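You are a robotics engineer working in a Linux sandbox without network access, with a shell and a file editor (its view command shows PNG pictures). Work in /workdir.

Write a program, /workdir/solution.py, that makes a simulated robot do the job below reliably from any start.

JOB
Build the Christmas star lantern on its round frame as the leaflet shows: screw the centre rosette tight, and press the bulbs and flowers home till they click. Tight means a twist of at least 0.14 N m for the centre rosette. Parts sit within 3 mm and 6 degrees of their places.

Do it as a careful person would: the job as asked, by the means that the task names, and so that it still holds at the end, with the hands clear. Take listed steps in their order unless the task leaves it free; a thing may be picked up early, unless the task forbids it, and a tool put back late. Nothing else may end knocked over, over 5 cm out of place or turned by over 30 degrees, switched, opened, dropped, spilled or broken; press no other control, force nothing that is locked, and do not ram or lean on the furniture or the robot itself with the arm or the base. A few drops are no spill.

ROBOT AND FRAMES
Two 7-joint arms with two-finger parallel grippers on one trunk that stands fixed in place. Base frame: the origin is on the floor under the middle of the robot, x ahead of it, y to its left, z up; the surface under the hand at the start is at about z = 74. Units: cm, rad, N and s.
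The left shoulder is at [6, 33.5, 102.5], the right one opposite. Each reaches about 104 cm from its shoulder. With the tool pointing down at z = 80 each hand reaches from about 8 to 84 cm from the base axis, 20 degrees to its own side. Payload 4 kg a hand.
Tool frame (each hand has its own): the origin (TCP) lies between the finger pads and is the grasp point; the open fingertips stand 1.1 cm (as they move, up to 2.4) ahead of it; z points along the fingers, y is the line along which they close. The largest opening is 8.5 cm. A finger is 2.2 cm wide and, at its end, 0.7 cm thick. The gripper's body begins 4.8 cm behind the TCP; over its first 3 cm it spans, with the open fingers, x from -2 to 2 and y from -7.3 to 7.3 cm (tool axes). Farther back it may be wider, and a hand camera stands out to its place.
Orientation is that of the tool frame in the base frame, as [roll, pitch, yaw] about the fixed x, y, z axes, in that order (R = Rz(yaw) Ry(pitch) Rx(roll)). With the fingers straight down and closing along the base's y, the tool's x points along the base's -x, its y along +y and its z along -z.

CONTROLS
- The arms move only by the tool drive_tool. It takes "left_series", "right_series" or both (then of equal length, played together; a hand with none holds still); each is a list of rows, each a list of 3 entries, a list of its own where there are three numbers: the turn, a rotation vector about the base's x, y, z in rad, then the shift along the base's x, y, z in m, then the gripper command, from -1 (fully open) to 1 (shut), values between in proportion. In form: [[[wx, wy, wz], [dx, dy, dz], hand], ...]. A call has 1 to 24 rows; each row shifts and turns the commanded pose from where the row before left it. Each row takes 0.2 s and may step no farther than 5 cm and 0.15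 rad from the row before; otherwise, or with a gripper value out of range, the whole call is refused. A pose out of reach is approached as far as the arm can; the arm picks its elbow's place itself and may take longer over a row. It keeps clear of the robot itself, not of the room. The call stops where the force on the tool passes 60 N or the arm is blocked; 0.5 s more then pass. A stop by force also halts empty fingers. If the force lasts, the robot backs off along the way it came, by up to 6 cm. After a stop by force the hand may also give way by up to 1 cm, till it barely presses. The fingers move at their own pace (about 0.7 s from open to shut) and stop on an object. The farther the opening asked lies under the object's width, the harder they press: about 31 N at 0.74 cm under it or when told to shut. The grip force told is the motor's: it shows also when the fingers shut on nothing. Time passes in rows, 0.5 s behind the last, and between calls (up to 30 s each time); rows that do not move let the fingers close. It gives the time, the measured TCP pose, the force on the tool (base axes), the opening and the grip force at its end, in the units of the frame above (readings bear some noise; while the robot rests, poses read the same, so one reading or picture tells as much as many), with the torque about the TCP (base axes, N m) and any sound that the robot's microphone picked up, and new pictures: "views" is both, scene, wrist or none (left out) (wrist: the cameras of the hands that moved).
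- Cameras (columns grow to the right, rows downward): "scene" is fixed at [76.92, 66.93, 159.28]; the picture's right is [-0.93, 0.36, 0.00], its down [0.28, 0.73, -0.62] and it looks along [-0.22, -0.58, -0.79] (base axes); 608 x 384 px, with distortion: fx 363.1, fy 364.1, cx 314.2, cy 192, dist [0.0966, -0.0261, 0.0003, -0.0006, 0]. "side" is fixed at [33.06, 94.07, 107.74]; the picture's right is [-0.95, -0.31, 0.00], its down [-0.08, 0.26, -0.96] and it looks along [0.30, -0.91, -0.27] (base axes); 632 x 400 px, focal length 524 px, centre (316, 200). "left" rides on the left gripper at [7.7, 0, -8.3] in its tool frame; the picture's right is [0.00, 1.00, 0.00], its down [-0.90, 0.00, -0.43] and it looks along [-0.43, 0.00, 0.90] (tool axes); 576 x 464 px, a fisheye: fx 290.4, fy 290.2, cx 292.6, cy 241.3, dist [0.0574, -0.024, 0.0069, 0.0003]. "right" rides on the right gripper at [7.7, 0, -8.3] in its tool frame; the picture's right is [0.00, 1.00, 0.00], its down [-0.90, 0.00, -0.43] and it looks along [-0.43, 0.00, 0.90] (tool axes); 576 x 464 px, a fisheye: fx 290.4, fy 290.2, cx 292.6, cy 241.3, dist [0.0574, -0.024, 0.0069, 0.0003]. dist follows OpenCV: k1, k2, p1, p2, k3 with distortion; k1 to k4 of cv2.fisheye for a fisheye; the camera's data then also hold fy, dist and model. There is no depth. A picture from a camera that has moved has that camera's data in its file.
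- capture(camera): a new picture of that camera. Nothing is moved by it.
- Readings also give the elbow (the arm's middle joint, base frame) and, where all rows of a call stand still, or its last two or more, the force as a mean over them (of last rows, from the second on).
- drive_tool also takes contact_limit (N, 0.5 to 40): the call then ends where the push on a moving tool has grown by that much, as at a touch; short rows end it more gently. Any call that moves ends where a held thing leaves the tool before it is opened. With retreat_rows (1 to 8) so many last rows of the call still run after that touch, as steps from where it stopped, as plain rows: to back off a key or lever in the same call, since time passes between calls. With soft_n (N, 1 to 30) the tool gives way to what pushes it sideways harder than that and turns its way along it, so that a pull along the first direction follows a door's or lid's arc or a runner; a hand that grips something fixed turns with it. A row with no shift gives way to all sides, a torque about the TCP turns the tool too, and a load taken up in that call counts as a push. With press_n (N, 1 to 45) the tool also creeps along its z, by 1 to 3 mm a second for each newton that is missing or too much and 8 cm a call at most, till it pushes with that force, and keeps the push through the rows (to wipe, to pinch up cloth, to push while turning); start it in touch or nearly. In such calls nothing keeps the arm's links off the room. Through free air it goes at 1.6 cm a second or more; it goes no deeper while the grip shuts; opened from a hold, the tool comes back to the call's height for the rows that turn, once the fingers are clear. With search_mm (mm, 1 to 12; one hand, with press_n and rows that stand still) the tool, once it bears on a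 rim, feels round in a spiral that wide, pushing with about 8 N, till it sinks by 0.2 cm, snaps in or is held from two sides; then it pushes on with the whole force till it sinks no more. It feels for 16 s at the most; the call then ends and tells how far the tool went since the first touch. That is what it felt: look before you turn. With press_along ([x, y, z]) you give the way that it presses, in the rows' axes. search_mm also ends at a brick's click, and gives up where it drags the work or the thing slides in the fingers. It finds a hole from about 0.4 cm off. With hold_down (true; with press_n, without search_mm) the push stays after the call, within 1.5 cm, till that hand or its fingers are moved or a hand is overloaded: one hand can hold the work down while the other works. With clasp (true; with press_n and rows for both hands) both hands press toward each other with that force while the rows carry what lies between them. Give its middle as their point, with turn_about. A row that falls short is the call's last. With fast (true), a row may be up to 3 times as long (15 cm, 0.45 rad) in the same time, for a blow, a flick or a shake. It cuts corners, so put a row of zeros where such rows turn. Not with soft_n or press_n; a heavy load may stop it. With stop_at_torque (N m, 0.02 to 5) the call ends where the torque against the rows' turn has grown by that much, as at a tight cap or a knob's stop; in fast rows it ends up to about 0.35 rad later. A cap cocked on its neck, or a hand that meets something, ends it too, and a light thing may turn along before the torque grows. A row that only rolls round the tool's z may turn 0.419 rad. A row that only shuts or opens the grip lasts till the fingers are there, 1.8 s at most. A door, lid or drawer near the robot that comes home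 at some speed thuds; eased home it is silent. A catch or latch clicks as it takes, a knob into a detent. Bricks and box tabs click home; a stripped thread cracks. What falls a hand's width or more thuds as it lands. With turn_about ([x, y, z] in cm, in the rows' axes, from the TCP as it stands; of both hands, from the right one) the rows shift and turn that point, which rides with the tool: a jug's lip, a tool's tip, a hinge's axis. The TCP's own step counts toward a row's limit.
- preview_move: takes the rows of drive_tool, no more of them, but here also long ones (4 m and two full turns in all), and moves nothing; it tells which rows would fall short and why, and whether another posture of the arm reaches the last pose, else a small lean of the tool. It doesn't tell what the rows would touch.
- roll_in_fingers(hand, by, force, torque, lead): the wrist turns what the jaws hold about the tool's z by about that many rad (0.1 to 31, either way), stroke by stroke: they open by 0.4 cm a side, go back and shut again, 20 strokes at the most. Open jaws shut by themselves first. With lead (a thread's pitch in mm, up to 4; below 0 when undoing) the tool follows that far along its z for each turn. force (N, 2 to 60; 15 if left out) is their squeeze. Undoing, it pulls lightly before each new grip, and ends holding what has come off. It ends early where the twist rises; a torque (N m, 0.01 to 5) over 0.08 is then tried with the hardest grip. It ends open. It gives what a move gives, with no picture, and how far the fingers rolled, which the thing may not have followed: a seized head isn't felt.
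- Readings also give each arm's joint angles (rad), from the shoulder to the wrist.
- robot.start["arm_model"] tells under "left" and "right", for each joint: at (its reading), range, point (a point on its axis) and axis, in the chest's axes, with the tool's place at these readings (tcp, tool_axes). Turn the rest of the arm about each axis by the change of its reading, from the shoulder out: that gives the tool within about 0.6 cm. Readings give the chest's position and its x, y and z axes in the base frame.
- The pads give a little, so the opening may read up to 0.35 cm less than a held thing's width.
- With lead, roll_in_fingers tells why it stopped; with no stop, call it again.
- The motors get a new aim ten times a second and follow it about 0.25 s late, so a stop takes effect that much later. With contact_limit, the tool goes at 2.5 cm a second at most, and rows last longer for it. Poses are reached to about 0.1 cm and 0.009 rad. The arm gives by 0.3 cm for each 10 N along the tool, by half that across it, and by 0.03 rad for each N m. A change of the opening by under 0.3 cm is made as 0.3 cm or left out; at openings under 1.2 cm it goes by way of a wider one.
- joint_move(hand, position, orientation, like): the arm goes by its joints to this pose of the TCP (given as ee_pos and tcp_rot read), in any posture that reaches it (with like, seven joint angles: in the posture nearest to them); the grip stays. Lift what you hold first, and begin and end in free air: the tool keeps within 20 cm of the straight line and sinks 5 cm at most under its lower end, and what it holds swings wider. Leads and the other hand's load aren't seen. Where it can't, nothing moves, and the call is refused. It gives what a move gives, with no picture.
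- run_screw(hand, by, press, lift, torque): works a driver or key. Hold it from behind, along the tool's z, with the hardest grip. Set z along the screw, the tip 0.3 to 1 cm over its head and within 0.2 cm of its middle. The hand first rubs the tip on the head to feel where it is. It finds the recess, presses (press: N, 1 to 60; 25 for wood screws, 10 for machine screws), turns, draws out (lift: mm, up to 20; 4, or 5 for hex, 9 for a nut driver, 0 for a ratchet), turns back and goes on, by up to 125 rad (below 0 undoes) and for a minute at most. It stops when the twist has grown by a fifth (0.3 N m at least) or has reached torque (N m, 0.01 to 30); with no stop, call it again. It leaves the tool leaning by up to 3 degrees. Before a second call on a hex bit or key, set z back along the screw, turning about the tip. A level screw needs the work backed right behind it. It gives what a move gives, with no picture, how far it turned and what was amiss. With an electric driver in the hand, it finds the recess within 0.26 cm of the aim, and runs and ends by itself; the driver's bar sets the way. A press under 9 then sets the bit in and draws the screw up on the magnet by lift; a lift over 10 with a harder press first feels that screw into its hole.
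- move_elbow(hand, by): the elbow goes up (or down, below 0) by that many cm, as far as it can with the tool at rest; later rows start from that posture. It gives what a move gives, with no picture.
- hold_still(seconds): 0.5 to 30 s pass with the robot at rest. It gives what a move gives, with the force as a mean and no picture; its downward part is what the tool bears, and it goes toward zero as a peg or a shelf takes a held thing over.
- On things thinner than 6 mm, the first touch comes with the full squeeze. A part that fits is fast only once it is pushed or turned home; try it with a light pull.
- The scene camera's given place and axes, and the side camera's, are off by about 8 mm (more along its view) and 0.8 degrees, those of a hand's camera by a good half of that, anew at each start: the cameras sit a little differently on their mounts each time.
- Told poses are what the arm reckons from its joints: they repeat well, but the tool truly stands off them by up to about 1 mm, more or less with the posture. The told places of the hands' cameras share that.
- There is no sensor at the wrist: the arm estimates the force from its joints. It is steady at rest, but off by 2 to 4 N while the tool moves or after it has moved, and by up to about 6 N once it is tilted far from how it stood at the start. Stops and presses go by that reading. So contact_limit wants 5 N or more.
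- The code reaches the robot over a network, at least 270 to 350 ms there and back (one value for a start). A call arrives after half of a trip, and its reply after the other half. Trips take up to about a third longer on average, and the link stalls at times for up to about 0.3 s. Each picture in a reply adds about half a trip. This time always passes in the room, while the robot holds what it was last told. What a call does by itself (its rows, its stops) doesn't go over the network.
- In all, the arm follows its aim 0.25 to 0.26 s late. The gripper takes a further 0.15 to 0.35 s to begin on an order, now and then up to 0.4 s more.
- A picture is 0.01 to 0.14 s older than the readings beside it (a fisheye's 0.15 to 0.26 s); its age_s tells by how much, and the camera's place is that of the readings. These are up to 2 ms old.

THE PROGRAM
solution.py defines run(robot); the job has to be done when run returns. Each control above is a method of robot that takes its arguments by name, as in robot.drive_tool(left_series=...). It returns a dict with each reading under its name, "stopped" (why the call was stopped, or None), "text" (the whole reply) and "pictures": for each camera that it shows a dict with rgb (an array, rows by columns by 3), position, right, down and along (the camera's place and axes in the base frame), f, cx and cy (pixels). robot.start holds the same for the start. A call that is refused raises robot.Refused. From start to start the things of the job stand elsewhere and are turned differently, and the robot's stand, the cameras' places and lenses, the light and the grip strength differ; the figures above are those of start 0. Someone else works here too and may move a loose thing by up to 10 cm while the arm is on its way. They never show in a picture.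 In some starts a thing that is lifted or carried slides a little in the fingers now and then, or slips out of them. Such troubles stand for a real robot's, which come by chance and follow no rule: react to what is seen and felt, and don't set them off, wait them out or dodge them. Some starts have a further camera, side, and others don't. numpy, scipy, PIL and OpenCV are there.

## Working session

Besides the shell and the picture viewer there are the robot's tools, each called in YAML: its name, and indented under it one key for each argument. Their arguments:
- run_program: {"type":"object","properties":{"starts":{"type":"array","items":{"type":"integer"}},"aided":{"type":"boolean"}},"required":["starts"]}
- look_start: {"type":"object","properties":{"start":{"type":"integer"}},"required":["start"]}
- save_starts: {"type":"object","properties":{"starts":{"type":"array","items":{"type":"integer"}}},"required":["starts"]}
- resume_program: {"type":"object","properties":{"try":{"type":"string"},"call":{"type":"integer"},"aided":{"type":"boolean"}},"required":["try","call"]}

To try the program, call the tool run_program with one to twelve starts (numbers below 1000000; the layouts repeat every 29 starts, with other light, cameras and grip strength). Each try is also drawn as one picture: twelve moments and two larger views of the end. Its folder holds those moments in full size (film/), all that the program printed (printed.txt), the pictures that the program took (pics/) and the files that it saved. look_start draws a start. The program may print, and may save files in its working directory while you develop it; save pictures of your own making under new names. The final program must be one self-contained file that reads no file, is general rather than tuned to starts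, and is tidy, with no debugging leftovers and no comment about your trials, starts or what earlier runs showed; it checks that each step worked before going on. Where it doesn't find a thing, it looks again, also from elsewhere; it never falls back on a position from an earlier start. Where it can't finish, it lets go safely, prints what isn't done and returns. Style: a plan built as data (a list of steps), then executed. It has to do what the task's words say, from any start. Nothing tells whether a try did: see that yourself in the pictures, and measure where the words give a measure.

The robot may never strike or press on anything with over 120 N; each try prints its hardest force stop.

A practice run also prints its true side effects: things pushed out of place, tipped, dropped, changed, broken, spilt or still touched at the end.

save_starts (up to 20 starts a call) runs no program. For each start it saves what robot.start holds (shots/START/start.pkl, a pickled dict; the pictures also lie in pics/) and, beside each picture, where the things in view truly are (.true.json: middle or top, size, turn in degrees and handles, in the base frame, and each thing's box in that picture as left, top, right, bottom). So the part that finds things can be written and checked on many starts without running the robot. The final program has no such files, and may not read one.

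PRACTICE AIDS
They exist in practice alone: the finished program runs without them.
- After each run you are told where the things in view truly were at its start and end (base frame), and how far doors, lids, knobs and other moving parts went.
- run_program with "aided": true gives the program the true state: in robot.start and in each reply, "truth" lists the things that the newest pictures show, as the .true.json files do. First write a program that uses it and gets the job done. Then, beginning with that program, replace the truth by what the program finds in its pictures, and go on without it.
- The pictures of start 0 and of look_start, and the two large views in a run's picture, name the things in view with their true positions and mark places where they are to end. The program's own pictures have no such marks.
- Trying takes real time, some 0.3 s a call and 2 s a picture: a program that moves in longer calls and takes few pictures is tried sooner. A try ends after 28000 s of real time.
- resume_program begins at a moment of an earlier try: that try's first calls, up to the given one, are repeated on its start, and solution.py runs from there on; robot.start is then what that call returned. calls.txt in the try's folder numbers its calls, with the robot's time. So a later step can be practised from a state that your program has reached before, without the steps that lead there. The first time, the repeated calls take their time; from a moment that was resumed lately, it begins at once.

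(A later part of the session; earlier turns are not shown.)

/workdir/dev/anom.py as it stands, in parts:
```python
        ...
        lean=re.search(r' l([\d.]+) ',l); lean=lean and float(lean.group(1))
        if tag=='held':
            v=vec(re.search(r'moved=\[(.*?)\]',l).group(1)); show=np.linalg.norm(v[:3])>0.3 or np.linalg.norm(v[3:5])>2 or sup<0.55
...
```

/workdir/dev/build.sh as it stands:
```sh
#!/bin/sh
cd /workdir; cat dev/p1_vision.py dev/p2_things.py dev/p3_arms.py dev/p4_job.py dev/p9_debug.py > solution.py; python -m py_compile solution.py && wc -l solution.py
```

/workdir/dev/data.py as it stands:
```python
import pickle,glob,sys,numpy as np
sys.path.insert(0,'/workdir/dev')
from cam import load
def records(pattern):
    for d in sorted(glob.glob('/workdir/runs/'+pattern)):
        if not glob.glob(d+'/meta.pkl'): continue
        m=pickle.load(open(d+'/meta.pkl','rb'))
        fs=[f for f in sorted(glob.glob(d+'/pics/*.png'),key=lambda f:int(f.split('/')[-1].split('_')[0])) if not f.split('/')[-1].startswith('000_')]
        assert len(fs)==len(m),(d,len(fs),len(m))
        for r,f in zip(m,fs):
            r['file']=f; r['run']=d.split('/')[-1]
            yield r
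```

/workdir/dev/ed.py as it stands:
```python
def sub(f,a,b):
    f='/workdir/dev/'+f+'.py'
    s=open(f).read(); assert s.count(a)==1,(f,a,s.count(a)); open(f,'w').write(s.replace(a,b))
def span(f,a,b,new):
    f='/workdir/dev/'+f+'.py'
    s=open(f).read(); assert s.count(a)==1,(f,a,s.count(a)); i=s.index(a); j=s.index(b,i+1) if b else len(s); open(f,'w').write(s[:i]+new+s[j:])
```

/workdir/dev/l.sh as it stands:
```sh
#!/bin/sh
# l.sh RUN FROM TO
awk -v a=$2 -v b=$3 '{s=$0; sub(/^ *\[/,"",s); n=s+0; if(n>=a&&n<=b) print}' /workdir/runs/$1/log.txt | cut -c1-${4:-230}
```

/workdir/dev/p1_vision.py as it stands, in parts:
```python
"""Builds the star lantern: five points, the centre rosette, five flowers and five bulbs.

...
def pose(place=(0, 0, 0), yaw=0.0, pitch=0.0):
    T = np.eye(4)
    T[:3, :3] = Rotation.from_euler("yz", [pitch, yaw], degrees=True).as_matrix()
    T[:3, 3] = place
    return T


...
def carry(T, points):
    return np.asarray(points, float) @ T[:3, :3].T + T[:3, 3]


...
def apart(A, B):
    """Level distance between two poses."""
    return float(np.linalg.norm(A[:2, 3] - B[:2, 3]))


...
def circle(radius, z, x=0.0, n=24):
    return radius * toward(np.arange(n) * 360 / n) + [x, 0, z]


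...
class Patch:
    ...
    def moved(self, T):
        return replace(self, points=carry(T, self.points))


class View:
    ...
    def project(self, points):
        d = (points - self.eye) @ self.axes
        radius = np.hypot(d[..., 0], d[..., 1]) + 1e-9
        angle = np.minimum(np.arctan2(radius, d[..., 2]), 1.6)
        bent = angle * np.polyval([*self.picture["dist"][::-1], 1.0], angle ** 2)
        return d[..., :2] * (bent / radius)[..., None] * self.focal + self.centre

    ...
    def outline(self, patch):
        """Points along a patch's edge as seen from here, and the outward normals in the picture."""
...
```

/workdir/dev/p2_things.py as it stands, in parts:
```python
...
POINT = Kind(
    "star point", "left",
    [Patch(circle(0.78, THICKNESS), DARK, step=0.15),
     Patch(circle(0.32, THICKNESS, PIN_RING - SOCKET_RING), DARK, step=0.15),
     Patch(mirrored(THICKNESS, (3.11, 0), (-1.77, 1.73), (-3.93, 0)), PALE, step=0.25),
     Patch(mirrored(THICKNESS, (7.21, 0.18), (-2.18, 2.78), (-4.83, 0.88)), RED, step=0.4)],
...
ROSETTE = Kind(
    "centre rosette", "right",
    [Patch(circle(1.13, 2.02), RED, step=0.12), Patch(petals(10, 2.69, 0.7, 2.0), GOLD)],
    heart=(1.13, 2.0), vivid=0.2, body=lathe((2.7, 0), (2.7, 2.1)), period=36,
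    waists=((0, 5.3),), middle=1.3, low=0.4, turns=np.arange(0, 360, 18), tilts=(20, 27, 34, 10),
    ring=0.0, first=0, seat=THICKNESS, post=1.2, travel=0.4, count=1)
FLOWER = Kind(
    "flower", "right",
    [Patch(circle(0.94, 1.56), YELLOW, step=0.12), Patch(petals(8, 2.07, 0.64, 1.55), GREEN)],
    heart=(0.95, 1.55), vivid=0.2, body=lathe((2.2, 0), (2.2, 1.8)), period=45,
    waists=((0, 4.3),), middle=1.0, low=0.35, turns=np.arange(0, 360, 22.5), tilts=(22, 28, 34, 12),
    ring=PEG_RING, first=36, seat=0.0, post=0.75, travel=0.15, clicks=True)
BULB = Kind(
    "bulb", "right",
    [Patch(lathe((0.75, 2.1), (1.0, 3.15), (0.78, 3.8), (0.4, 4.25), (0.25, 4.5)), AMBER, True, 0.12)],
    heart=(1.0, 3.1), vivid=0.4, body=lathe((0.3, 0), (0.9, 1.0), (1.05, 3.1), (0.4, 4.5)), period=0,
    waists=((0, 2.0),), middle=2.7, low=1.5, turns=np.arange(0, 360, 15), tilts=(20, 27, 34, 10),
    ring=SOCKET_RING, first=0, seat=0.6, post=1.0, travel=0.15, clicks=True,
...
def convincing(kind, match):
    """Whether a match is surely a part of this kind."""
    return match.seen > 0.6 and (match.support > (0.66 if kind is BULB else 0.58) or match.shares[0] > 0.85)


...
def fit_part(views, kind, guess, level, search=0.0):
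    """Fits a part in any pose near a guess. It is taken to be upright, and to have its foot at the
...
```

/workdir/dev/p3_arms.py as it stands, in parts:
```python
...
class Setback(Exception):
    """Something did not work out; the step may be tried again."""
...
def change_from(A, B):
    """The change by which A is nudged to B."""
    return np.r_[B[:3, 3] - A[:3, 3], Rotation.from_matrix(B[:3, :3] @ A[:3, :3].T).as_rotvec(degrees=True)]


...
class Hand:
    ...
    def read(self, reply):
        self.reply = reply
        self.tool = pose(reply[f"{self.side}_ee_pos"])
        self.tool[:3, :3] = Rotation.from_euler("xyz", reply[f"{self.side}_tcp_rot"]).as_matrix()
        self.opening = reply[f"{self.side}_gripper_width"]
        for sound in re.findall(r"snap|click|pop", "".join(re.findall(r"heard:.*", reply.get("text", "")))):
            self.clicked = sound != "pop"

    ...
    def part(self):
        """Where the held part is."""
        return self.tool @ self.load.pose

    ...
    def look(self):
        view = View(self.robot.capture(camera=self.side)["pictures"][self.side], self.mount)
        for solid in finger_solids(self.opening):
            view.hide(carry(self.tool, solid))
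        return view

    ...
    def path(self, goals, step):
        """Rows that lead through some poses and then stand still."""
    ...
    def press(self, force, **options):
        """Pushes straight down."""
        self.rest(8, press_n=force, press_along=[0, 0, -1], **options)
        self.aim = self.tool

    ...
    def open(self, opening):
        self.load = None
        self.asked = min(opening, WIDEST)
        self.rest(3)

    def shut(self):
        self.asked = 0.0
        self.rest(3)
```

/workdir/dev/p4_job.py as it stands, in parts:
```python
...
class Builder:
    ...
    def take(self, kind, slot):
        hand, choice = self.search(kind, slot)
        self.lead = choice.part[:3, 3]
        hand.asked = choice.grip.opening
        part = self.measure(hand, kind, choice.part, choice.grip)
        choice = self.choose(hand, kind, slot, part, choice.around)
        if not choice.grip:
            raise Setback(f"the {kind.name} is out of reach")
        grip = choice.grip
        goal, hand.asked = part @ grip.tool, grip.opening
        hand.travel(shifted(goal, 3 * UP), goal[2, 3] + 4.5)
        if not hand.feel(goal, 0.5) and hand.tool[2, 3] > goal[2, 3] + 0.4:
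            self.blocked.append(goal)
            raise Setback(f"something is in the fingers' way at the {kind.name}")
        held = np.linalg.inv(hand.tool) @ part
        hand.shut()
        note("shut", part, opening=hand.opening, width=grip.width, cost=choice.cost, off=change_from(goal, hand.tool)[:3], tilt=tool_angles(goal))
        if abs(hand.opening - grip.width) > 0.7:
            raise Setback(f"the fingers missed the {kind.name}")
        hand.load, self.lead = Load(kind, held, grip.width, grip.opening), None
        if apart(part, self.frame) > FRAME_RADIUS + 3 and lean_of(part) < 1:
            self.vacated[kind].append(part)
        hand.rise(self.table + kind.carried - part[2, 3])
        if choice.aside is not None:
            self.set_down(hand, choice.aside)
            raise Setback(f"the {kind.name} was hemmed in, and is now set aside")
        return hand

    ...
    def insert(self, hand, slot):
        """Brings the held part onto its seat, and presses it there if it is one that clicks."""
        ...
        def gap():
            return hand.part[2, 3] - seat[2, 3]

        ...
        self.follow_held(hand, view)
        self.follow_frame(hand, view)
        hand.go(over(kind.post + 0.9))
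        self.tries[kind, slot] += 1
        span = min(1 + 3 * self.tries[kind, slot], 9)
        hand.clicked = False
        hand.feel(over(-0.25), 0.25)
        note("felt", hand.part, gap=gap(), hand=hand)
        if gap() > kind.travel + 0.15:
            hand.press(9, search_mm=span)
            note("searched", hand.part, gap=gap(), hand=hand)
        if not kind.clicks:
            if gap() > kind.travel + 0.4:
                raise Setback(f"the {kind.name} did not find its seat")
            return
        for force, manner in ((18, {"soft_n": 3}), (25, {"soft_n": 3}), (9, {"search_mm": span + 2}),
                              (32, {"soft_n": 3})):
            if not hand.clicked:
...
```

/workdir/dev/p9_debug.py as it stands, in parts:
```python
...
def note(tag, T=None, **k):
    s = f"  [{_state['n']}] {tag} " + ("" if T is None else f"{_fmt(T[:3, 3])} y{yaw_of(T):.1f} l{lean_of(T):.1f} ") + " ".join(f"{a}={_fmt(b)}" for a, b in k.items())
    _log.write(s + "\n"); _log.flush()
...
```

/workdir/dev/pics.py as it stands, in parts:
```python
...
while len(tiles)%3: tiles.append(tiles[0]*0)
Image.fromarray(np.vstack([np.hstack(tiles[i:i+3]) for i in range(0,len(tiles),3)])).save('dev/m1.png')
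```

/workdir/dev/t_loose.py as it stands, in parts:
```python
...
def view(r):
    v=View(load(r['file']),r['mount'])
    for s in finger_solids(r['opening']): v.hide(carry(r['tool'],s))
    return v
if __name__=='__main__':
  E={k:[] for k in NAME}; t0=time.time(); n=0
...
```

```bash
cd /workdir; python - <<'EOF'
import sys; sys.path.insert(0,'dev')
from ed import *
sub('p4_job','''        held = np.linalg.inv(hand.tool) @ part
        hand.shut()
''','''        match = fit_part([hand.look()], kind, part, part[2, 3], 0.8)
        note("last", match.pose, support=match.support, seen=match.seen, shares=match.shares, moved=change_from(part, match.pose))
        if not convincing(kind, match) or apart(match.pose, part) > 0.6:
            raise Setback(f"the {kind.name} is not between the fingers")
        held = np.linalg.inv(hand.tool) @ part
        hand.shut()
''')
sub('p4_job','''        if gap() > kind.travel + 0.15:
            hand.press(9''','''        if gap() > kind.travel + 0.3:
            hand.press(9''')
EOF
python - <<'EOF'
s=open('/workdir/dev/anom.py').read()
s=s.replace("if tag=='held':","if tag in('held','last'):")
open('/workdir/dev/anom.py','w').write(s)
EOF
sh dev/build.sh
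```

```text
1350 solution.py
```

run_program:
  starts: [15,16,17,18,19,20,21,22]
  aided: true

```text
start 15: the program ran to its end; ended at 905 s after 497 calls; force stops 0; side effects: none; picture: runs/026_start15/film.png
truly, at the start (base frame, cm): round lantern frame middle [70.8, 5.5, 76.1], turned -90.0 degrees; star point middle [63.9, 45.4, 75.4], turned -90.0 degrees; star point middle [64.3, 37.0, 75.4], turned -87.0 degrees; star point middle [64.7, 28.6, 75.4], turned -84.0 degrees; star point middle [77.8, 42.0, 75.4], turned 90.0 degrees; star point middle [78.2, 33.4, 75.4], turned 93.0 degrees; lantern bulb middle [79.3, -18.3, 77.0], turned -97.0 degrees; shell flower middle [60.4, -17.1, 75.5], turned -97.0 degrees; lantern bulb middle [78.8, -22.7, 77.0], turned -97.0 degrees; shell flower middle [59.4, -25.1, 75.5], turned -97.0 degrees; lantern bulb middle [78.3, -27.2, 77.0], turned -97.0 degrees; shell flower middle [58.5, -33.0, 75.5], turned -97.0 degrees; lantern bulb middle [77.8, -31.7, 77.0], turned -97.0 degrees; shell flower middle [69.8, -18.2, 75.5], turned -97.0 degrees; lantern bulb middle [77.3, -36.2, 77.0], turned -97.0 degrees; shell flower middle [68.9, -26.1, 75.5], turned -97.0 degrees
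truly, at the end (base frame, cm): round lantern frame middle [70.7, 5.5, 76.1], turned -90.0 degrees; star point middle [72.2, -1.8, 76.2], turned -162.0 degrees; star point middle [77.6, 5.5, 76.2], turned -89.0 degrees; star point middle [72.1, 12.8, 76.2], turned -17.0 degrees; star point middle [63.6, 0.8, 76.2], turned 126.0 degrees; star point middle [63.6, 10.0, 76.2], turned 54.0 degrees; lantern bulb middle [71.9, -0.8, 78.2], turned -78.0 degrees; shell flower middle [59.0, 5.4, 76.3], turned -64.0 degrees; lantern bulb middle [64.5, 1.6, 78.2], turned -75.0 degrees; shell flower middle [66.5, -4.8, 76.3], turned -83.0 degrees; lantern bulb middle [64.5, 9.3, 78.2], turned -60.0 degrees; shell flower middle [78.6, -0.8, 76.3], turned -58.0 degrees; lantern bulb middle [76.4, 5.5, 78.2], turned -68.0 degrees; shell flower middle [66.4, 15.7, 76.3], turned -50.0 degrees; lantern bulb middle [71.8, 11.7, 78.2], turned -70.0 degrees; shell flower middle [78.5, 11.9, 76.3], turned -34.0 degrees
press bulb 1 home: the bulb is not between the fingers
press bulb 1 home: the bulb is not between the fingers
done: take the hands away

start 16: the program ran to its end; ended at 810 s after 416 calls; force stops 0; side effects: none; picture: runs/026_start16/film.png
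truly, at the start (base frame, cm): round lantern frame middle [64.5, -0.3, 76.1], turned -87.0 degrees; star point middle [57.9, 41.4, 75.4], turned -86.0 degrees; star point middle [58.9, 33.0, 75.4], turned -83.0 degrees; star point middle [60.0, 24.6, 75.4], turned -80.0 degrees; star point middle [72.0, 39.0, 75.4], turned 94.0 degrees; star point middle [73.1, 30.4, 75.4], turned 97.0 degrees; lantern bulb middle [74.9, -23.9, 77.0], turned -89.0 degrees; shell flower middle [55.9, -25.3, 75.5], turned -89.0 degrees; lantern bulb middle [75.0, -28.4, 77.0], turned -89.0 degrees; shell flower middle [56.1, -33.3, 75.5], turned -89.0 degrees; lantern bulb middle [75.1, -32.9, 77.0], turned -89.0 degrees; shell flower middle [56.3, -41.3, 75.5], turned -89.0 degrees; lantern bulb middle [75.2, -37.4, 77.0], turned -89.0 degrees; shell flower middle [65.4, -25.1, 75.5], turned -89.0 degrees; lantern bulb middle [75.3, -41.9, 77.0], turned -89.0 degrees; shell flower middle [65.6, -33.1, 75.5], turned -89.0 degrees
truly, at the end (base frame, cm): round lantern frame middle [64.4, -0.3, 76.1], turned -87.0 degrees; star point middle [71.2, 0.0, 76.2], turned -87.0 degrees; star point middle [57.5, -5.1, 76.2], turned 129.0 degrees; star point middle [66.2, -7.5, 76.2], turned -160.0 degrees; star point middle [65.5, 7.2, 76.2], turned -15.0 degrees; star point middle [57.0, 3.9, 76.2], turned 57.0 degrees; lantern bulb middle [74.9, -23.9, 77.0], turned -89.0 degrees; shell flower middle [52.7, -0.8, 76.3], turned -65.0 degrees; lantern bulb middle [75.0, -28.4, 77.0], turned -89.0 degrees; shell flower middle [60.6, -10.7, 76.3], turned -83.0 degrees; lantern bulb middle [75.1, -32.9, 77.0], turned -89.0 degrees; shell flower middle [72.5, -6.3, 76.3], turned -56.0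 degrees; lantern bulb middle [75.2, -37.4, 77.0], turned -89.0 degrees; shell flower middle [59.7, 9.8, 76.3], turned -47.0 degrees; lantern bulb middle [75.3, -41.9, 77.0], turned -89.0 degrees; shell flower middle [71.9, 6.4, 76.3], turned -73.0 degrees
lay star point 4: the star point is no longer where it was seen
press bulb 1 home: the bulb is not between the fingers
press bulb 1 home: the bulb is not between the fingers
press bulb 1 home: the bulb is not between the fingers
press bulb 1 home: the bulb is not between the fingers
press bulb 1 home: the bulb is not between the fingers
press bulb 1 home: the bulb is not between the fingers
done: take the hands away
not done: press bulb 1 home; press bulb 2 home; press bulb 3 home; press bulb 4 home; press bulb 5 home; check the lantern; take the hands away

start 17: the program ran to its end; ended at 935 s after 513 calls; force stops 0; side effects: none; picture: runs/026_start17/film.png
truly, at the start (base frame, cm): round lantern frame middle [64.6, -5.3, 76.1], turned -91.0 degrees; star point middle [57.3, 34.8, 75.4], turned -92.0 degrees; star point middle [57.4, 26.3, 75.4], turned -89.0 degrees; star point middle [57.5, 17.9, 75.4], turned -86.0 degrees; star point middle [71.0, 30.9, 75.4], turned 88.0 degrees; star point middle [71.1, 22.2, 75.4], turned 91.0 degrees; lantern bulb middle [74.5, -28.2, 77.0], turned -91.0 degrees; shell flower middle [55.5, -29.1, 75.5], turned -91.0 degrees; lantern bulb middle [74.5, -32.7, 77.0], turned -91.0 degrees; shell flower middle [55.4, -37.1, 75.5], turned -91.0 degrees; lantern bulb middle [74.4, -37.2, 77.0], turned -91.0 degrees; shell flower middle [55.4, -45.1, 75.5], turned -91.0 degrees; lantern bulb middle [74.4, -41.7, 77.0], turned -91.0 degrees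; shell flower middle [65.0, -29.1, 75.5], turned -91.0 degrees; lantern bulb middle [74.3, -46.2, 77.0], turned -91.0 degrees; shell flower middle [64.9, -37.1, 75.5], turned -91.0 degrees
truly, at the end (base frame, cm): round lantern frame middle [64.6, -5.3, 76.1], turned -91.0 degrees; star point middle [71.4, -5.5, 76.2], turned -91.0 degrees; star point middle [57.4, -9.8, 76.2], turned 125.0 degrees; star point middle [65.9, -12.7, 76.2], turned -163.0 degrees; star point middle [66.2, 2.0, 76.2], turned -19.0 degrees; star point middle [57.5, -0.7, 76.2], turned 53.0 degrees; lantern bulb middle [58.4, -1.4, 78.2], turned -53.0 degrees; shell flower middle [60.1, -15.5, 76.3], turned -43.0 degrees; lantern bulb middle [70.3, -5.4, 78.2], turned -62.0 degrees; shell flower middle [72.3, -11.8, 76.3], turned -104.0 degrees; lantern bulb middle [65.8, 0.9, 78.2], turned -65.0 degrees; shell flower middle [52.9, -5.1, 76.3], turned -69.0 degrees; lantern bulb middle [58.2, -9.1, 78.2], turned -70.0 degrees; shell flower middle [60.5, 5.0, 76.3], turned -51.0 degrees; lantern bulb middle [65.6, -11.6, 78.2], turned -60.0 degrees; shell flower middle [72.5, 0.9, 76.3], turned -78.0 degrees
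press bulb 3 home: the bulb is not between the fingers
press bulb 4 home: the bulb is not between the fingers
press bulb 4 home: the bulb is not between the fingers
press bulb 4 home: the bulb is not between the fingers
done: take the hands away

start 18: the program ran to its end; ended at 778 s after 416 calls; force stops 0; side effects: none; picture: runs/026_start18/film.png
truly, at the start (base frame, cm): round lantern frame middle [65.4, 10.4, 76.1], turned -87.0 degrees; star point middle [60.3, 50.1, 75.4], turned -94.0 degrees; star point middle [60.2, 41.7, 75.4], turned -91.0 degrees; star point middle [60.0, 33.2, 75.4], turned -88.0 degrees; star point middle [73.9, 45.8, 75.4], turned 86.0 degrees; star point middle [73.8, 37.1, 75.4], turned 89.0 degrees; lantern bulb middle [72.9, -11.6, 77.0], turned -88.0 degrees; shell flower middle [54.0, -13.2, 75.5], turned -88.0 degrees; lantern bulb middle [73.1, -16.1, 77.0], turned -88.0 degrees; shell flower middle [54.2, -21.2, 75.5], turned -88.0 degrees; lantern bulb middle [73.2, -20.6, 77.0], turned -88.0 degrees; shell flower middle [54.5, -29.2, 75.5], turned -88.0 degrees; lantern bulb middle [73.4, -25.1, 77.0], turned -88.0 degrees; shell flower middle [63.5, -12.9, 75.5], turned -88.0 degrees; lantern bulb middle [73.5, -29.6, 77.0], turned -88.0 degrees; shell flower middle [63.7, -20.9, 75.5], turned -88.0 degrees
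truly, at the end (base frame, cm): round lantern frame middle [65.5, 10.4, 76.1], turned -87.0 degrees; star point middle [67.3, 3.1, 76.2], turned -160.0 degrees; star point middle [66.6, 17.8, 76.2], turned -15.0 degrees; star point middle [72.3, 10.7, 76.2], turned -87.0 degrees; star point middle [58.5, 5.4, 76.2], turned 129.0 degrees; star point middle [58.1, 14.6, 76.2], turned 57.0 degrees; lantern bulb middle [72.9, -11.6, 77.0], turned -88.0 degrees; shell flower middle [53.8, 9.8, 76.3], turned -64.0 degrees; lantern bulb middle [73.1, -16.1, 77.0], turned -88.0 degrees; shell flower middle [61.7, -0.1, 76.3], turned -42.0 degrees; lantern bulb middle [73.2, -20.6, 77.0], turned -88.0 degrees; shell flower middle [73.6, 4.4, 76.3], turned -58.0 degrees; lantern bulb middle [73.4, -25.1, 77.0], turned -88.0 degrees; shell flower middle [73.0, 17.1, 76.3], turned -70.0 degrees; lantern bulb middle [73.5, -29.6, 77.0], turned -88.0 degrees; shell flower middle [60.7, 20.4, 76.3], turned -47.0 degrees
press bulb 1 home: the bulb is not between the fingers
press bulb 1 home: the bulb is not between the fingers
press bulb 1 home: the bulb is not between the fingers
press bulb 1 home: the bulb is not between the fingers
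press bulb 1 home: the bulb is not between the fingers
press bulb 1 home: the bulb is not between the fingers
done: take the hands away
not done: press bulb 1 home; press bulb 2 home; press bulb 3 home; press bulb 4 home; press bulb 5 home; check the lantern; take the hands away

start 19: the program ran to its end; ended at 897 s after 483 calls; force stops 0; side effects: none; picture: runs/026_start19/film.png
truly, at the start (base frame, cm): round lantern frame middle [64.8, 15.3, 76.1], turned -88.0 degrees; star point middle [59.0, 56.1, 75.4], turned -98.0 degrees; star point middle [58.3, 47.7, 75.4], turned -95.0 degrees; star point middle [57.4, 39.3, 75.4], turned -92.0 degrees; star point middle [72.3, 50.7, 75.4], turned 82.0 degrees; star point middle [71.5, 42.1, 75.4], turned 85.0 degrees; lantern bulb middle [75.3, -7.3, 77.0], turned -91.0 degrees; shell flower middle [56.3, -7.9, 75.5], turned -91.0 degrees; lantern bulb middle [75.2, -11.8, 77.0], turned -91.0 degrees; shell flower middle [56.1, -15.9, 75.5], turned -91.0 degrees; lantern bulb middle [75.1, -16.3, 77.0], turned -91.0 degrees; shell flower middle [56.0, -23.9, 75.5], turned -91.0 degrees; lantern bulb middle [75.1, -20.8, 77.0], turned -91.0 degrees; shell flower middle [65.8, -8.1, 75.5], turned -91.0 degrees; lantern bulb middle [75.0, -25.3, 77.0], turned -91.0 degrees; shell flower middle [65.6, -16.1, 75.5], turned -91.0 degrees
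truly, at the end (base frame, cm): round lantern frame middle [64.5, 15.1, 76.1], turned -88.0 degrees; star point middle [66.3, 7.8, 76.2], turned -160.0 degrees; star point middle [65.7, 22.4, 76.2], turned -16.0 degrees; star point middle [71.3, 15.3, 76.2], turned -88.0 degrees; star point middle [57.5, 10.3, 76.2], turned 128.0 degrees; star point middle [57.2, 19.4, 76.2], turned 56.0 degrees; lantern bulb middle [65.8, 8.8, 78.2], turned -71.0 degrees; shell flower middle [52.8, 14.7, 76.3], turned -65.0 degrees; lantern bulb middle [58.4, 11.0, 78.2], turned -65.0 degrees; shell flower middle [60.6, 4.7, 76.3], turned -84.0 degrees; lantern bulb middle [58.1, 18.7, 78.2], turned -62.0 degrees; shell flower middle [72.5, 9.0, 76.3], turned -57.0 degrees; lantern bulb middle [65.4, 21.4, 78.2], turned -62.0 degrees; shell flower middle [59.9, 25.2, 76.3], turned -93.0 degrees; lantern bulb middle [70.2, 15.3, 78.2], turned -59.0 degrees; shell flower middle [72.1, 21.7, 76.3], turned -30.0 degrees
lay star point 2: the star point is no longer where it was seen
done: take the hands away

start 20: the program ran to its end; ended at 862 s after 501 calls; force stops 0; side effects: none; picture: runs/026_start20/film.png
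truly, at the start (base frame, cm): round lantern frame middle [65.4, 6.3, 76.1], turned -91.0 degrees; star point middle [59.3, 47.1, 75.4], turned -98.0 degrees; star point middle [58.6, 38.7, 75.4], turned -95.0 degrees; star point middle [58.0, 30.3, 75.4], turned -92.0 degrees; star point middle [72.6, 42.0, 75.4], turned 82.0 degrees; star point middle [71.9, 33.3, 75.4], turned 85.0 degrees; lantern bulb middle [72.3, -17.5, 77.0], turned -91.0 degrees; shell flower middle [53.3, -18.2, 75.5], turned -91.0 degrees; lantern bulb middle [72.2, -22.0, 77.0], turned -91.0 degrees; shell flower middle [53.2, -26.2, 75.5], turned -91.0 degrees; lantern bulb middle [72.2, -26.5, 77.0], turned -91.0 degrees; shell flower middle [53.0, -34.2, 75.5], turned -91.0 degrees; lantern bulb middle [72.1, -31.0, 77.0], turned -91.0 degrees; shell flower middle [62.8, -18.4, 75.5], turned -91.0 degrees; lantern bulb middle [72.0, -35.5, 77.0], turned -91.0 degrees; shell flower middle [62.7, -26.4, 75.5], turned -91.0 degrees
truly, at the end (base frame, cm): round lantern frame middle [65.3, 6.3, 76.1], turned -91.0 degrees; star point middle [66.7, -1.0, 76.2], turned -163.0 degrees; star point middle [66.9, 13.6, 76.2], turned -19.0 degrees; star point middle [72.2, 6.2, 76.2], turned -91.0 degrees; star point middle [58.1, 1.8, 76.2], turned 125.0 degrees; star point middle [58.3, 11.0, 76.2], turned 53.0 degrees; lantern bulb middle [72.3, -17.5, 77.0], turned -91.0 degrees; shell flower middle [73.0, -0.2, 76.3], turned -105.0 degrees; lantern bulb middle [72.2, -22.0, 77.0], turned -91.0 degrees; shell flower middle [53.6, 6.5, 76.3], turned -24.0 degrees; lantern bulb middle [72.1, -26.5, 77.0], turned -91.0 degrees; shell flower middle [60.9, -3.9, 76.3], turned -87.0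 degrees; lantern bulb middle [72.1, -31.0, 77.0], turned -91.0 degrees; shell flower middle [61.2, 16.7, 76.3], turned -51.0 degrees; lantern bulb middle [71.0, 6.2, 78.2], turned -62.0 degrees; shell flower middle [73.3, 12.5, 76.3], turned -33.0 degrees
press bulb 1 home: the bulb is not between the fingers
press bulb 1 home: the bulb is not between the fingers
press bulb 1 home: the bulb is not between the fingers
press bulb 1 home: the bulb is not between the fingers
press bulb 2 home: the bulb is not between the fingers
press bulb 2 home: the bulb is not between the fingers
press bulb 2 home: the bulb is not between the fingers
press bulb 2 home: the bulb is not between the fingers
press bulb 2 home: the bulb is not between the fingers
press bulb 2 home: the bulb is not between the fingers
done: take the hands away
not done: press bulb 2 home; press bulb 3 home; press bulb 4 home; press bulb 5 home; check the lantern; take the hands away

start 21: the program ran to its end; ended at 786 s after 412 calls; force stops 0; side effects: none; picture: runs/026_start21/film.png
truly, at the start (base frame, cm): round lantern frame middle [59.5, -5.6, 76.1], turned -90.0 degrees; star point middle [52.6, 33.2, 75.4], turned -91.0 degrees; star point middle [52.8, 24.8, 75.4], turned -88.0 degrees; star point middle [53.1, 16.3, 75.4], turned -85.0 degrees; star point middle [66.4, 29.5, 75.4], turned 89.0 degrees; star point middle [66.6, 20.9, 75.4], turned 92.0 degrees; lantern bulb middle [71.6, -30.0, 77.0], turned -98.0 degrees; shell flower middle [52.7, -28.2, 75.5], turned -98.0 degrees; lantern bulb middle [71.0, -34.4, 77.0], turned -98.0 degrees; shell flower middle [51.5, -36.1, 75.5], turned -98.0 degrees; lantern bulb middle [70.3, -38.9, 77.0], turned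 -98.0 degrees; shell flower middle [50.4, -44.1, 75.5], turned -98.0 degrees; lantern bulb middle [69.7, -43.3, 77.0], turned -98.0 degrees; shell flower middle [62.1, -29.6, 75.5], turned -98.0 degrees; lantern bulb middle [69.0, -47.8, 77.0], turned -98.0 degrees; shell flower middle [60.9, -37.5, 75.5], turned -98.0 degrees
truly, at the end (base frame, cm): round lantern frame middle [59.4, -5.5, 76.1], turned -90.0 degrees; star point middle [66.2, -5.6, 76.2], turned -90.0 degrees; star point middle [52.3, -10.0, 76.2], turned 126.0 degrees; star point middle [60.8, -12.9, 76.2], turned -162.0 degrees; star point middle [61.0, 1.8, 76.2], turned -18.0 degrees; star point middle [52.3, -1.0, 76.2], turned 54.0 degrees; lantern bulb middle [71.6, -30.0, 77.0], turned -98.0 degrees; shell flower middle [47.7, -5.5, 76.3], turned -112.0 degrees; lantern bulb middle [71.0, -34.4, 77.0], turned -98.0 degrees; shell flower middle [55.1, -15.8, 76.3], turned -131.0 degrees; lantern bulb middle [70.3, -38.9, 77.0], turned -98.0 degrees; shell flower middle [67.2, -11.9, 76.3], turned -14.0 degrees; lantern bulb middle [69.7, -43.3, 77.0], turned -98.0 degrees; shell flower middle [67.3, 0.7, 76.3], turned -77.0 degrees; lantern bulb middle [69.0, -47.8, 77.0], turned -98.0 degrees; shell flower middle [55.3, 4.8, 76.3], turned -50.0 degrees
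press bulb 1 home: the bulb is not between the fingers
press bulb 1 home: the bulb is not between the fingers
press bulb 1 home: the bulb is not between the fingers
press bulb 1 home: the bulb is not between the fingers
press bulb 1 home: the bulb is not between the fingers
press bulb 1 home: the bulb is not between the fingers
done: take the hands away
not done: press bulb 1 home; press bulb 2 home; press bulb 3 home; press bulb 4 home; press bulb 5 home; check the lantern; take the hands away

start 22: the program ran to its end; ended at 784 s after 423 calls; force stops 0; side effects: none; picture: runs/026_start22/film.png
truly, at the start (base frame, cm): round lantern frame middle [65.5, 5.5, 76.1], turned -90.0 degrees; star point middle [59.8, 45.6, 75.4], turned -95.0 degrees; star point middle [59.5, 37.2, 75.4], turned -92.0 degrees; star point middle [59.2, 28.7, 75.4], turned -89.0 degrees; star point middle [73.3, 41.0, 75.4], turned 85.0 degrees; star point middle [73.0, 32.3, 75.4], turned 88.0 degrees; lantern bulb middle [75.7, -20.0, 77.0], turned -95.0 degrees; shell flower middle [56.7, -19.2, 75.5], turned -95.0 degrees; lantern bulb middle [75.3, -24.5, 77.0], turned -95.0 degrees; shell flower middle [55.9, -27.1, 75.5], turned -95.0 degrees; lantern bulb middle [74.8, -28.9, 77.0], turned -95.0 degrees; shell flower middle [55.1, -35.1, 75.5], turned -95.0 degrees; lantern bulb middle [74.4, -33.4, 77.0], turned -95.0 degrees; shell flower middle [66.1, -20.1, 75.5], turned -95.0 degrees; lantern bulb middle [74.0, -37.9, 77.0], turned -95.0 degrees; shell flower middle [65.4, -28.0, 75.5], turned -95.0 degrees
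truly, at the end (base frame, cm): round lantern frame middle [65.7, 4.5, 76.1], turned -89.0 degrees; star point middle [67.3, -2.9, 76.2], turned -161.0 degrees; star point middle [58.6, -0.2, 76.2], turned 127.0 degrees; star point middle [72.6, 4.5, 76.2], turned -89.0 degrees; star point middle [58.5, 8.9, 76.2], turned 54.0 degrees; star point middle [67.2, 11.8, 76.2], turned -18.0 degrees; lantern bulb middle [75.7, -20.0, 77.0], turned -95.0 degrees; shell flower middle [54.0, 4.4, 76.3], turned -62.0 degrees; lantern bulb middle [75.3, -24.5, 77.0], turned -95.0 degrees; shell flower middle [61.6, -5.8, 76.3], turned -83.0 degrees; lantern bulb middle [74.8, -28.9, 77.0], turned -95.0 degrees; shell flower middle [73.6, -1.8, 76.3], turned -61.0 degrees; lantern bulb middle [74.4, -33.4, 77.0], turned -95.0 degrees; shell flower middle [73.5, 10.9, 76.3], turned -71.0 degrees; lantern bulb middle [74.0, -37.9, 77.0], turned -95.0 degrees; shell flower middle [61.4, 14.7, 76.3], turned -50.0 degrees
press bulb 1 home: the bulb is not between the fingers
press bulb 1 home: the bulb is not between the fingers
press bulb 1 home: the bulb is not between the fingers
press bulb 1 home: the bulb is not between the fingers
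press bulb 1 home: the bulb is not between the fingers
press bulb 1 home: the bulb is not between the fingers
done: take the hands away
not done: press bulb 1 home; press bulb 2 home; press bulb 3 home; press bulb 4 home; press bulb 5 home; check the lantern; take the hands away
```

```bash
cd /workdir; python dev/anom.py '026*' | grep -v 'not between' | cut -c1-175 | awk '/last/{n++; if(n%3) next} {print}' | head -70
```

```text
== /workdir/runs/026_start15
  [379] held [71.23  2.55 81.38] y30.2 l0.0 support=0.54 seen=1. shares=[0.54] moved=[ 0.16 -0.04 -0.   -0.15 -0.15  0.  ] opening=2.01
== /workdir/runs/026_start16
  [107] near [57.67 32.73 74.77] y10.9 l0.9 support=0.11 seen=1. shares=[0.09 0.23 0.   0.19]
[107 t205 cpu21] lay star point 4: the star point is no longer where it was seen
== /workdir/runs/026_start17
== /workdir/runs/026_start18
  [153] sits [59.27 14.01 75.43] y147.0 l0.0 support=0.6 seen=1. shares=[0.78 0.77 0.59 0.5 ] off=[ 0.1 -0.   0. ]
== /workdir/runs/026_start19
  [57] near [56.15 46.73 74.76] y-5.3 l2.5 support=0.06 seen=0.99 shares=[0.   0.31 0.06 0.04]
[57 t119 cpu12] lay star point 2: the star point is no longer where it was seen
  [162] sits [58.49 19.02 75.48] y146.1 l0.0 support=0.65 seen=1. shares=[0.75 1.   0.67 0.51] off=[ 0.08 -0.05  0.  ]
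  [179] held [59.16 11.48 79.67] y38.8 l0.0 support=0.76 seen=1. shares=[1.  0.6] moved=[-0.01 -0.26 -0.36 -0.05  0.25  1.15] opening=5.26
  [184] searched [63.63 14.84 77.24] y37.2 l1.5 gap=0.16 hand=F[-1.64, 0.67, 8.37] w5.26 [35.7 21.8 -0.1] the right tool went since the first touch: [-0.31, -0.3, -0.03] | sto
== /workdir/runs/026_start20
  [216] held [73.2  12.39 77.07] y80.1 l0.0 support=0.89 seen=1. shares=[1.   0.82] moved=[-0.03 -0.03 -0.3  -0.13 -0.32 -0.08] opening=4.21
  [433] last [ 72.12 -31.16  74.95] y0.0 l0.0 support=0.53 seen=1. shares=[0.53] moved=[ 0.07 -0.01  0.   -0.   -0.    0.  ]
  [472] last [ 72.14 -31.18  74.95] y0.0 l0.0 support=0.36 seen=1. shares=[0.36] moved=[ 0.05 -0.02  0.   -0.   -0.    0.  ]
== /workdir/runs/026_start21
  [322] held [ 62.07 -14.77  79.53] y98.6 l0.0 support=0.94 seen=1. shares=[1.   0.89] moved=[ 0.08  0.19 -0.52  0.    0.   -0.11] opening=4.12
== /workdir/runs/026_start22
  [153] sits [59.31  9.31 75.43] y143.8 l0.0 support=0.63 seen=1. shares=[0.72 0.85 0.65 0.53] off=[ 0.05 -0.08  0.  ]
  [252] follow [64.63  4.61 75.41] y0.5 l0.0 support=0.97 seen=0.81 moved=[ 0.26 -1.06 -0.01 -0.    0.    0.32]
  [257] pushed [60.77 14.5  79.6 ] y41.1 l165.7 gap=-0.04 hand=F[-5.37, -5.72, 15.52] w0.0 [41.1 14.3 -0. ] heard: snap
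  [381] last [ 74.27 -33.26  74.83] y0.0 l0.0 support=0.47 seen=1. shares=[0.47] moved=[-0.03  0.    0.    0.   -0.   -0.  ]
```

```bash
cd /workdir; sh dev/l.sh 026_start22 238 262; echo; sh dev/l.sh 026_start19 175 192; echo; grep -h -A1 'last' runs/026_start16/log.txt runs/026_start21/log.txt | grep 'shares=\[[0-9.]*\]' | cut -c1-150 | head -8
cat > dev/crops.py <<'EOF'
import sys; sys.path.insert(0,'dev')
from t_loose import *
from PIL import Image
import re
# crops.py TAG RUN:N ...   (pose read from the log line with that tag)
def crop(v,kind,T,label,size=3.5,px=300):
    c=v.project(carry(T,[0,0,kind.heart[1]])); s=v.focal[0]/np.linalg.norm(carry(T,[0,0,kind.heart[1]])-v.eye)*size
    Z=px/2/s; M=np.array([[Z,0,px/2-Z*c[0]],[0,Z,px/2-Z*c[1]]])
    im=cv2.warpAffine(np.asarray(v.picture['rgb']),M,(px,px),flags=cv2.INTER_CUBIC)
    for p in kind.patches:
        for q in v.project(v.outline(p.moved(T))[0]): cv2.circle(im,tuple(np.rint(M@np.r_[q,1]).astype(int)),1,(0,0,255),-1)
    cv2.putText(im,label,(5,20),0,0.6,(255,255,255),2)
    return im
def logged(pattern,tag):
    for d in sorted(glob.glob('/workdir/runs/'+pattern)):
        R={r['n']:r for r in records(d.split('/')[-1])}
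        for l in open(d+'/log.txt'):
            m=re.match(r'  \[(\d+)\] '+tag+r' \[(.*?)\] y(\S+) l(\S+) .*support=(\S+).*shares=\[(.*?)\]',l)
            if m:
                n=len(m.group(6).split()); r=R[int(m.group(1))]
                kind={1:BULB,4:POINT}.get(n) or (FLOWER if ('centre rosette',0) in r['fitted'] and not(tag=='sits' and r['n']<200) else ROSETTE)
                yield r,kind,pose([float(x) for x in m.group(2).split()],float(m.group(3))),float(m.group(5))
def sheet(tiles,n=6):
    while len(tiles)%n: tiles.append(tiles[0]*0)
    Image.fromarray(np.vstack([np.hstack(tiles[i:i+n]) for i in range(0,len(tiles),n)])).save('dev/m1.png')
if __name__=='__main__':
    L=[x for x in logged(sys.argv[1],sys.argv[2]) if x[1].name.endswith(sys.argv[3])]
    L=L[::max(1,len(L)//18)][:18]
    sheet([crop(view(r),k,T,f"{r['run'][9:]} {r['n']} {s}",8 if k is POINT else 3.5) for r,k,T,s in L])
EOF
python dev/crops.py '026*' last bulb
```

```text
  [240] held [56.57 12.2  80.03] y63.2 l0.0 support=0.92 seen=1. shares=[1.   0.86] moved=[ 0.02  0.16 -0.   -0.02 -0.24  0.33] opening=4.27
  [240] follow [64.41  5.66 75.39] y0.2 l0.0 support=0.95 seen=0.8 moved=[-0.02 -0.03 -0.04 -0.    0.    0.02]
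  [242] held [61.09 15.92 77.32] y63.2 l0.0 support=0.93 seen=1. shares=[1.   0.88] moved=[ 0.01 -0.03 -0.   -0.    0.    0.01] opening=4.27
  [242] follow [64.38  5.67 75.43] y0.2 l0.0 support=0.9 seen=0.53 moved=[-0.03  0.    0.01 -0.   -0.    0.02]
  [244] felt [61.07 15.95 75.56] y63.2 l0.2 gap=0.13 hand=F[-1.3, 0.8, 1.7] w4.27 [40.4 22.3 -0.1] 
  [245] pressed [61.22 16.04 75.07] y63.1 l1.1 gap=-0.36 hand=F[-2.92, -2.23, 13.29] w4.27 [40.3 23.2 -0. ] 
  [246] pressed [61.22 16.04 75.05] y63.1 l1.3 gap=-0.38 hand=F[-1.4, -2.54, 22.82] w4.27 [40.3 23.4  0. ] 
  [247] pressed [61.35 14.9  75.06] y62.5 l0.2 gap=-0.37 hand=F[1.05, 0.65, 6.39] w4.27 [39.6 22.2  0.2] the right tool went since the first touch: [0.17, -1.11, 0.01]
  [248] pressed [61.4  14.96 75.06] y62.5 l1.1 gap=-0.37 hand=F[-4.74, -3.64, 25.3] w4.27 [39.7 23.2 -0.1] 
  [252] follow [64.63  4.61 75.41] y0.5 l0.0 support=0.97 seen=0.81 moved=[ 0.26 -1.06 -0.01 -0.    0.    0.32]
  [252] sits [61.23 14.85 75.5 ] y107.7 l0.0 support=1. seen=1. shares=[1. 1.] off=[ 0.03  0.   -0.  ]
  [257] heard heard: snap 
  [257] pushed [60.77 14.5  79.6 ] y41.1 l165.7 gap=-0.04 hand=F[-5.37, -5.72, 15.52] w0.0 [41.1 14.3 -0. ] heard: snap
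[259 t567 cpu33] done: press flower 2 home
  [262] spotted flower[ 55.08 -34.89  74.63]l0 flower[ 55.84 -26.96  74.63]l0 flower[ 56.6  -19.07  74.63]l0 cost=[0.37 0.35 0.24] others=5.

  [175] shut [ 65.54 -24.25  74.68] y-0.8 l0.0 opening=5.26 width=5.3 cost=0.02 off=[ 0.   -0.03  0.03] tilt=[-0.84 20.   -0.  ]
  [179] held [59.16 11.48 79.67] y38.8 l0.0 support=0.76 seen=1. shares=[1.  0.6] moved=[-0.01 -0.26 -0.36 -0.05  0.25  1.15] opening=5.26
  [179] follow [63.89 15.18 75.45] y1.9 l0.0 support=0.94 seen=0.78 moved=[ 0.02 -0.19 -0.03 -0.    0.   -0.01]
  [181] held [63.94 15.17 79.31] y38.3 l0.0 support=0.69 seen=1. shares=[1.   0.48] moved=[-0.01  0.    0.    0.   -0.    0.34] opening=5.26
  [181] follow [63.91 15.16 75.47] y1.9 l0.0 support=0.88 seen=0.57 moved=[ 0.02 -0.01 -0.01 -0.    0.    0.05]
  [183] stopped stopped in row 10 (right hand): the force on the tool changed by as much as was asked; the commanded pose now lies on the row's line, as far along as the tool got 
  [183] felt [63.89 15.11 77.83] y37.7 l0.1 gap=0.75 hand=F[-1.2, -0.5, -0.3] w5.26 [36.2 20.1 -0.1] stopped in row 10 (right hand): the force on the tool changed by as much as was asked; the commanded pose now lies on the row's l
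  [184] stopped stopped in row 8 (right hand): it sank and bears again, or is held from two sides; the commanded pose is now the measured one 
  [184] searched [63.63 14.84 77.24] y37.2 l1.5 gap=0.16 hand=F[-1.64, 0.67, 8.37] w5.26 [35.7 21.8 -0.1] the right tool went since the first touch: [-0.31, -0.3, -0.03] | stopped in row 8 (right hand): it sank and bears again, or
  [188] follow [63.68 14.92 75.45] y2.1 l0.0 support=0.9 seen=0.93 moved=[-0.23 -0.24 -0.02 -0.    0.    0.19]
  [188] sits [63.69 14.92 77.28] y-0.5 l0.0 support=0.92 seen=1. shares=[1.   0.87] off=[ 0. -0.  0.]
[188 t330 cpu32] done: set the rosette on its stud

  [348] last [ 75.07 -33.    74.93] y0.0 l0.0 support=0.57 seen=1. shares=[0.57] moved=[-0.   -0.01  0.    0.   -0.   -0.  ]
  [361] last [ 75.05 -32.99  74.93] y-0.0 l0.0 support=0.61 seen=1. shares=[0.61] moved=[-0.03  0.01  0.    0.   -0.   -0.  ]
  [374] last [ 75.07 -32.99  74.93] y0.0 l0.0 support=0.61 seen=1. shares=[0.61] moved=[ 0.01  0.01  0.   -0.   -0.   -0.  ]
  [387] last [ 75.06 -32.99  74.93] y0.0 l0.0 support=0.57 seen=1. shares=[0.57] moved=[-0.02  0.01  0.    0.   -0.   -0.  ]
  [400] last [ 75.05 -33.    74.93] y0.0 l0.0 support=0.57 seen=1. shares=[0.57] moved=[-0.01  0.01  0.    0.   -0.   -0.  ]
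  [413] last [ 75.06 -33.    74.93] y0.0 l0.0 support=0.57 seen=1. shares=[0.57] moved=[-0.02 -0.    0.    0.   -0.   -0.  ]
  [344] last [ 69.05 -47.76  74.84] y-0.0 l0.0 support=0.6 seen=1. shares=[0.6] moved=[ 0.15 -0.04  0.    0.   -0.   -0.  ]
  [357] last [ 69.05 -47.77  74.84] y-0.0 l0.0 support=0.6 seen=1. shares=[0.6] moved=[ 0.13 -0.03  0.   -0.   -0.   -0.  ]
```

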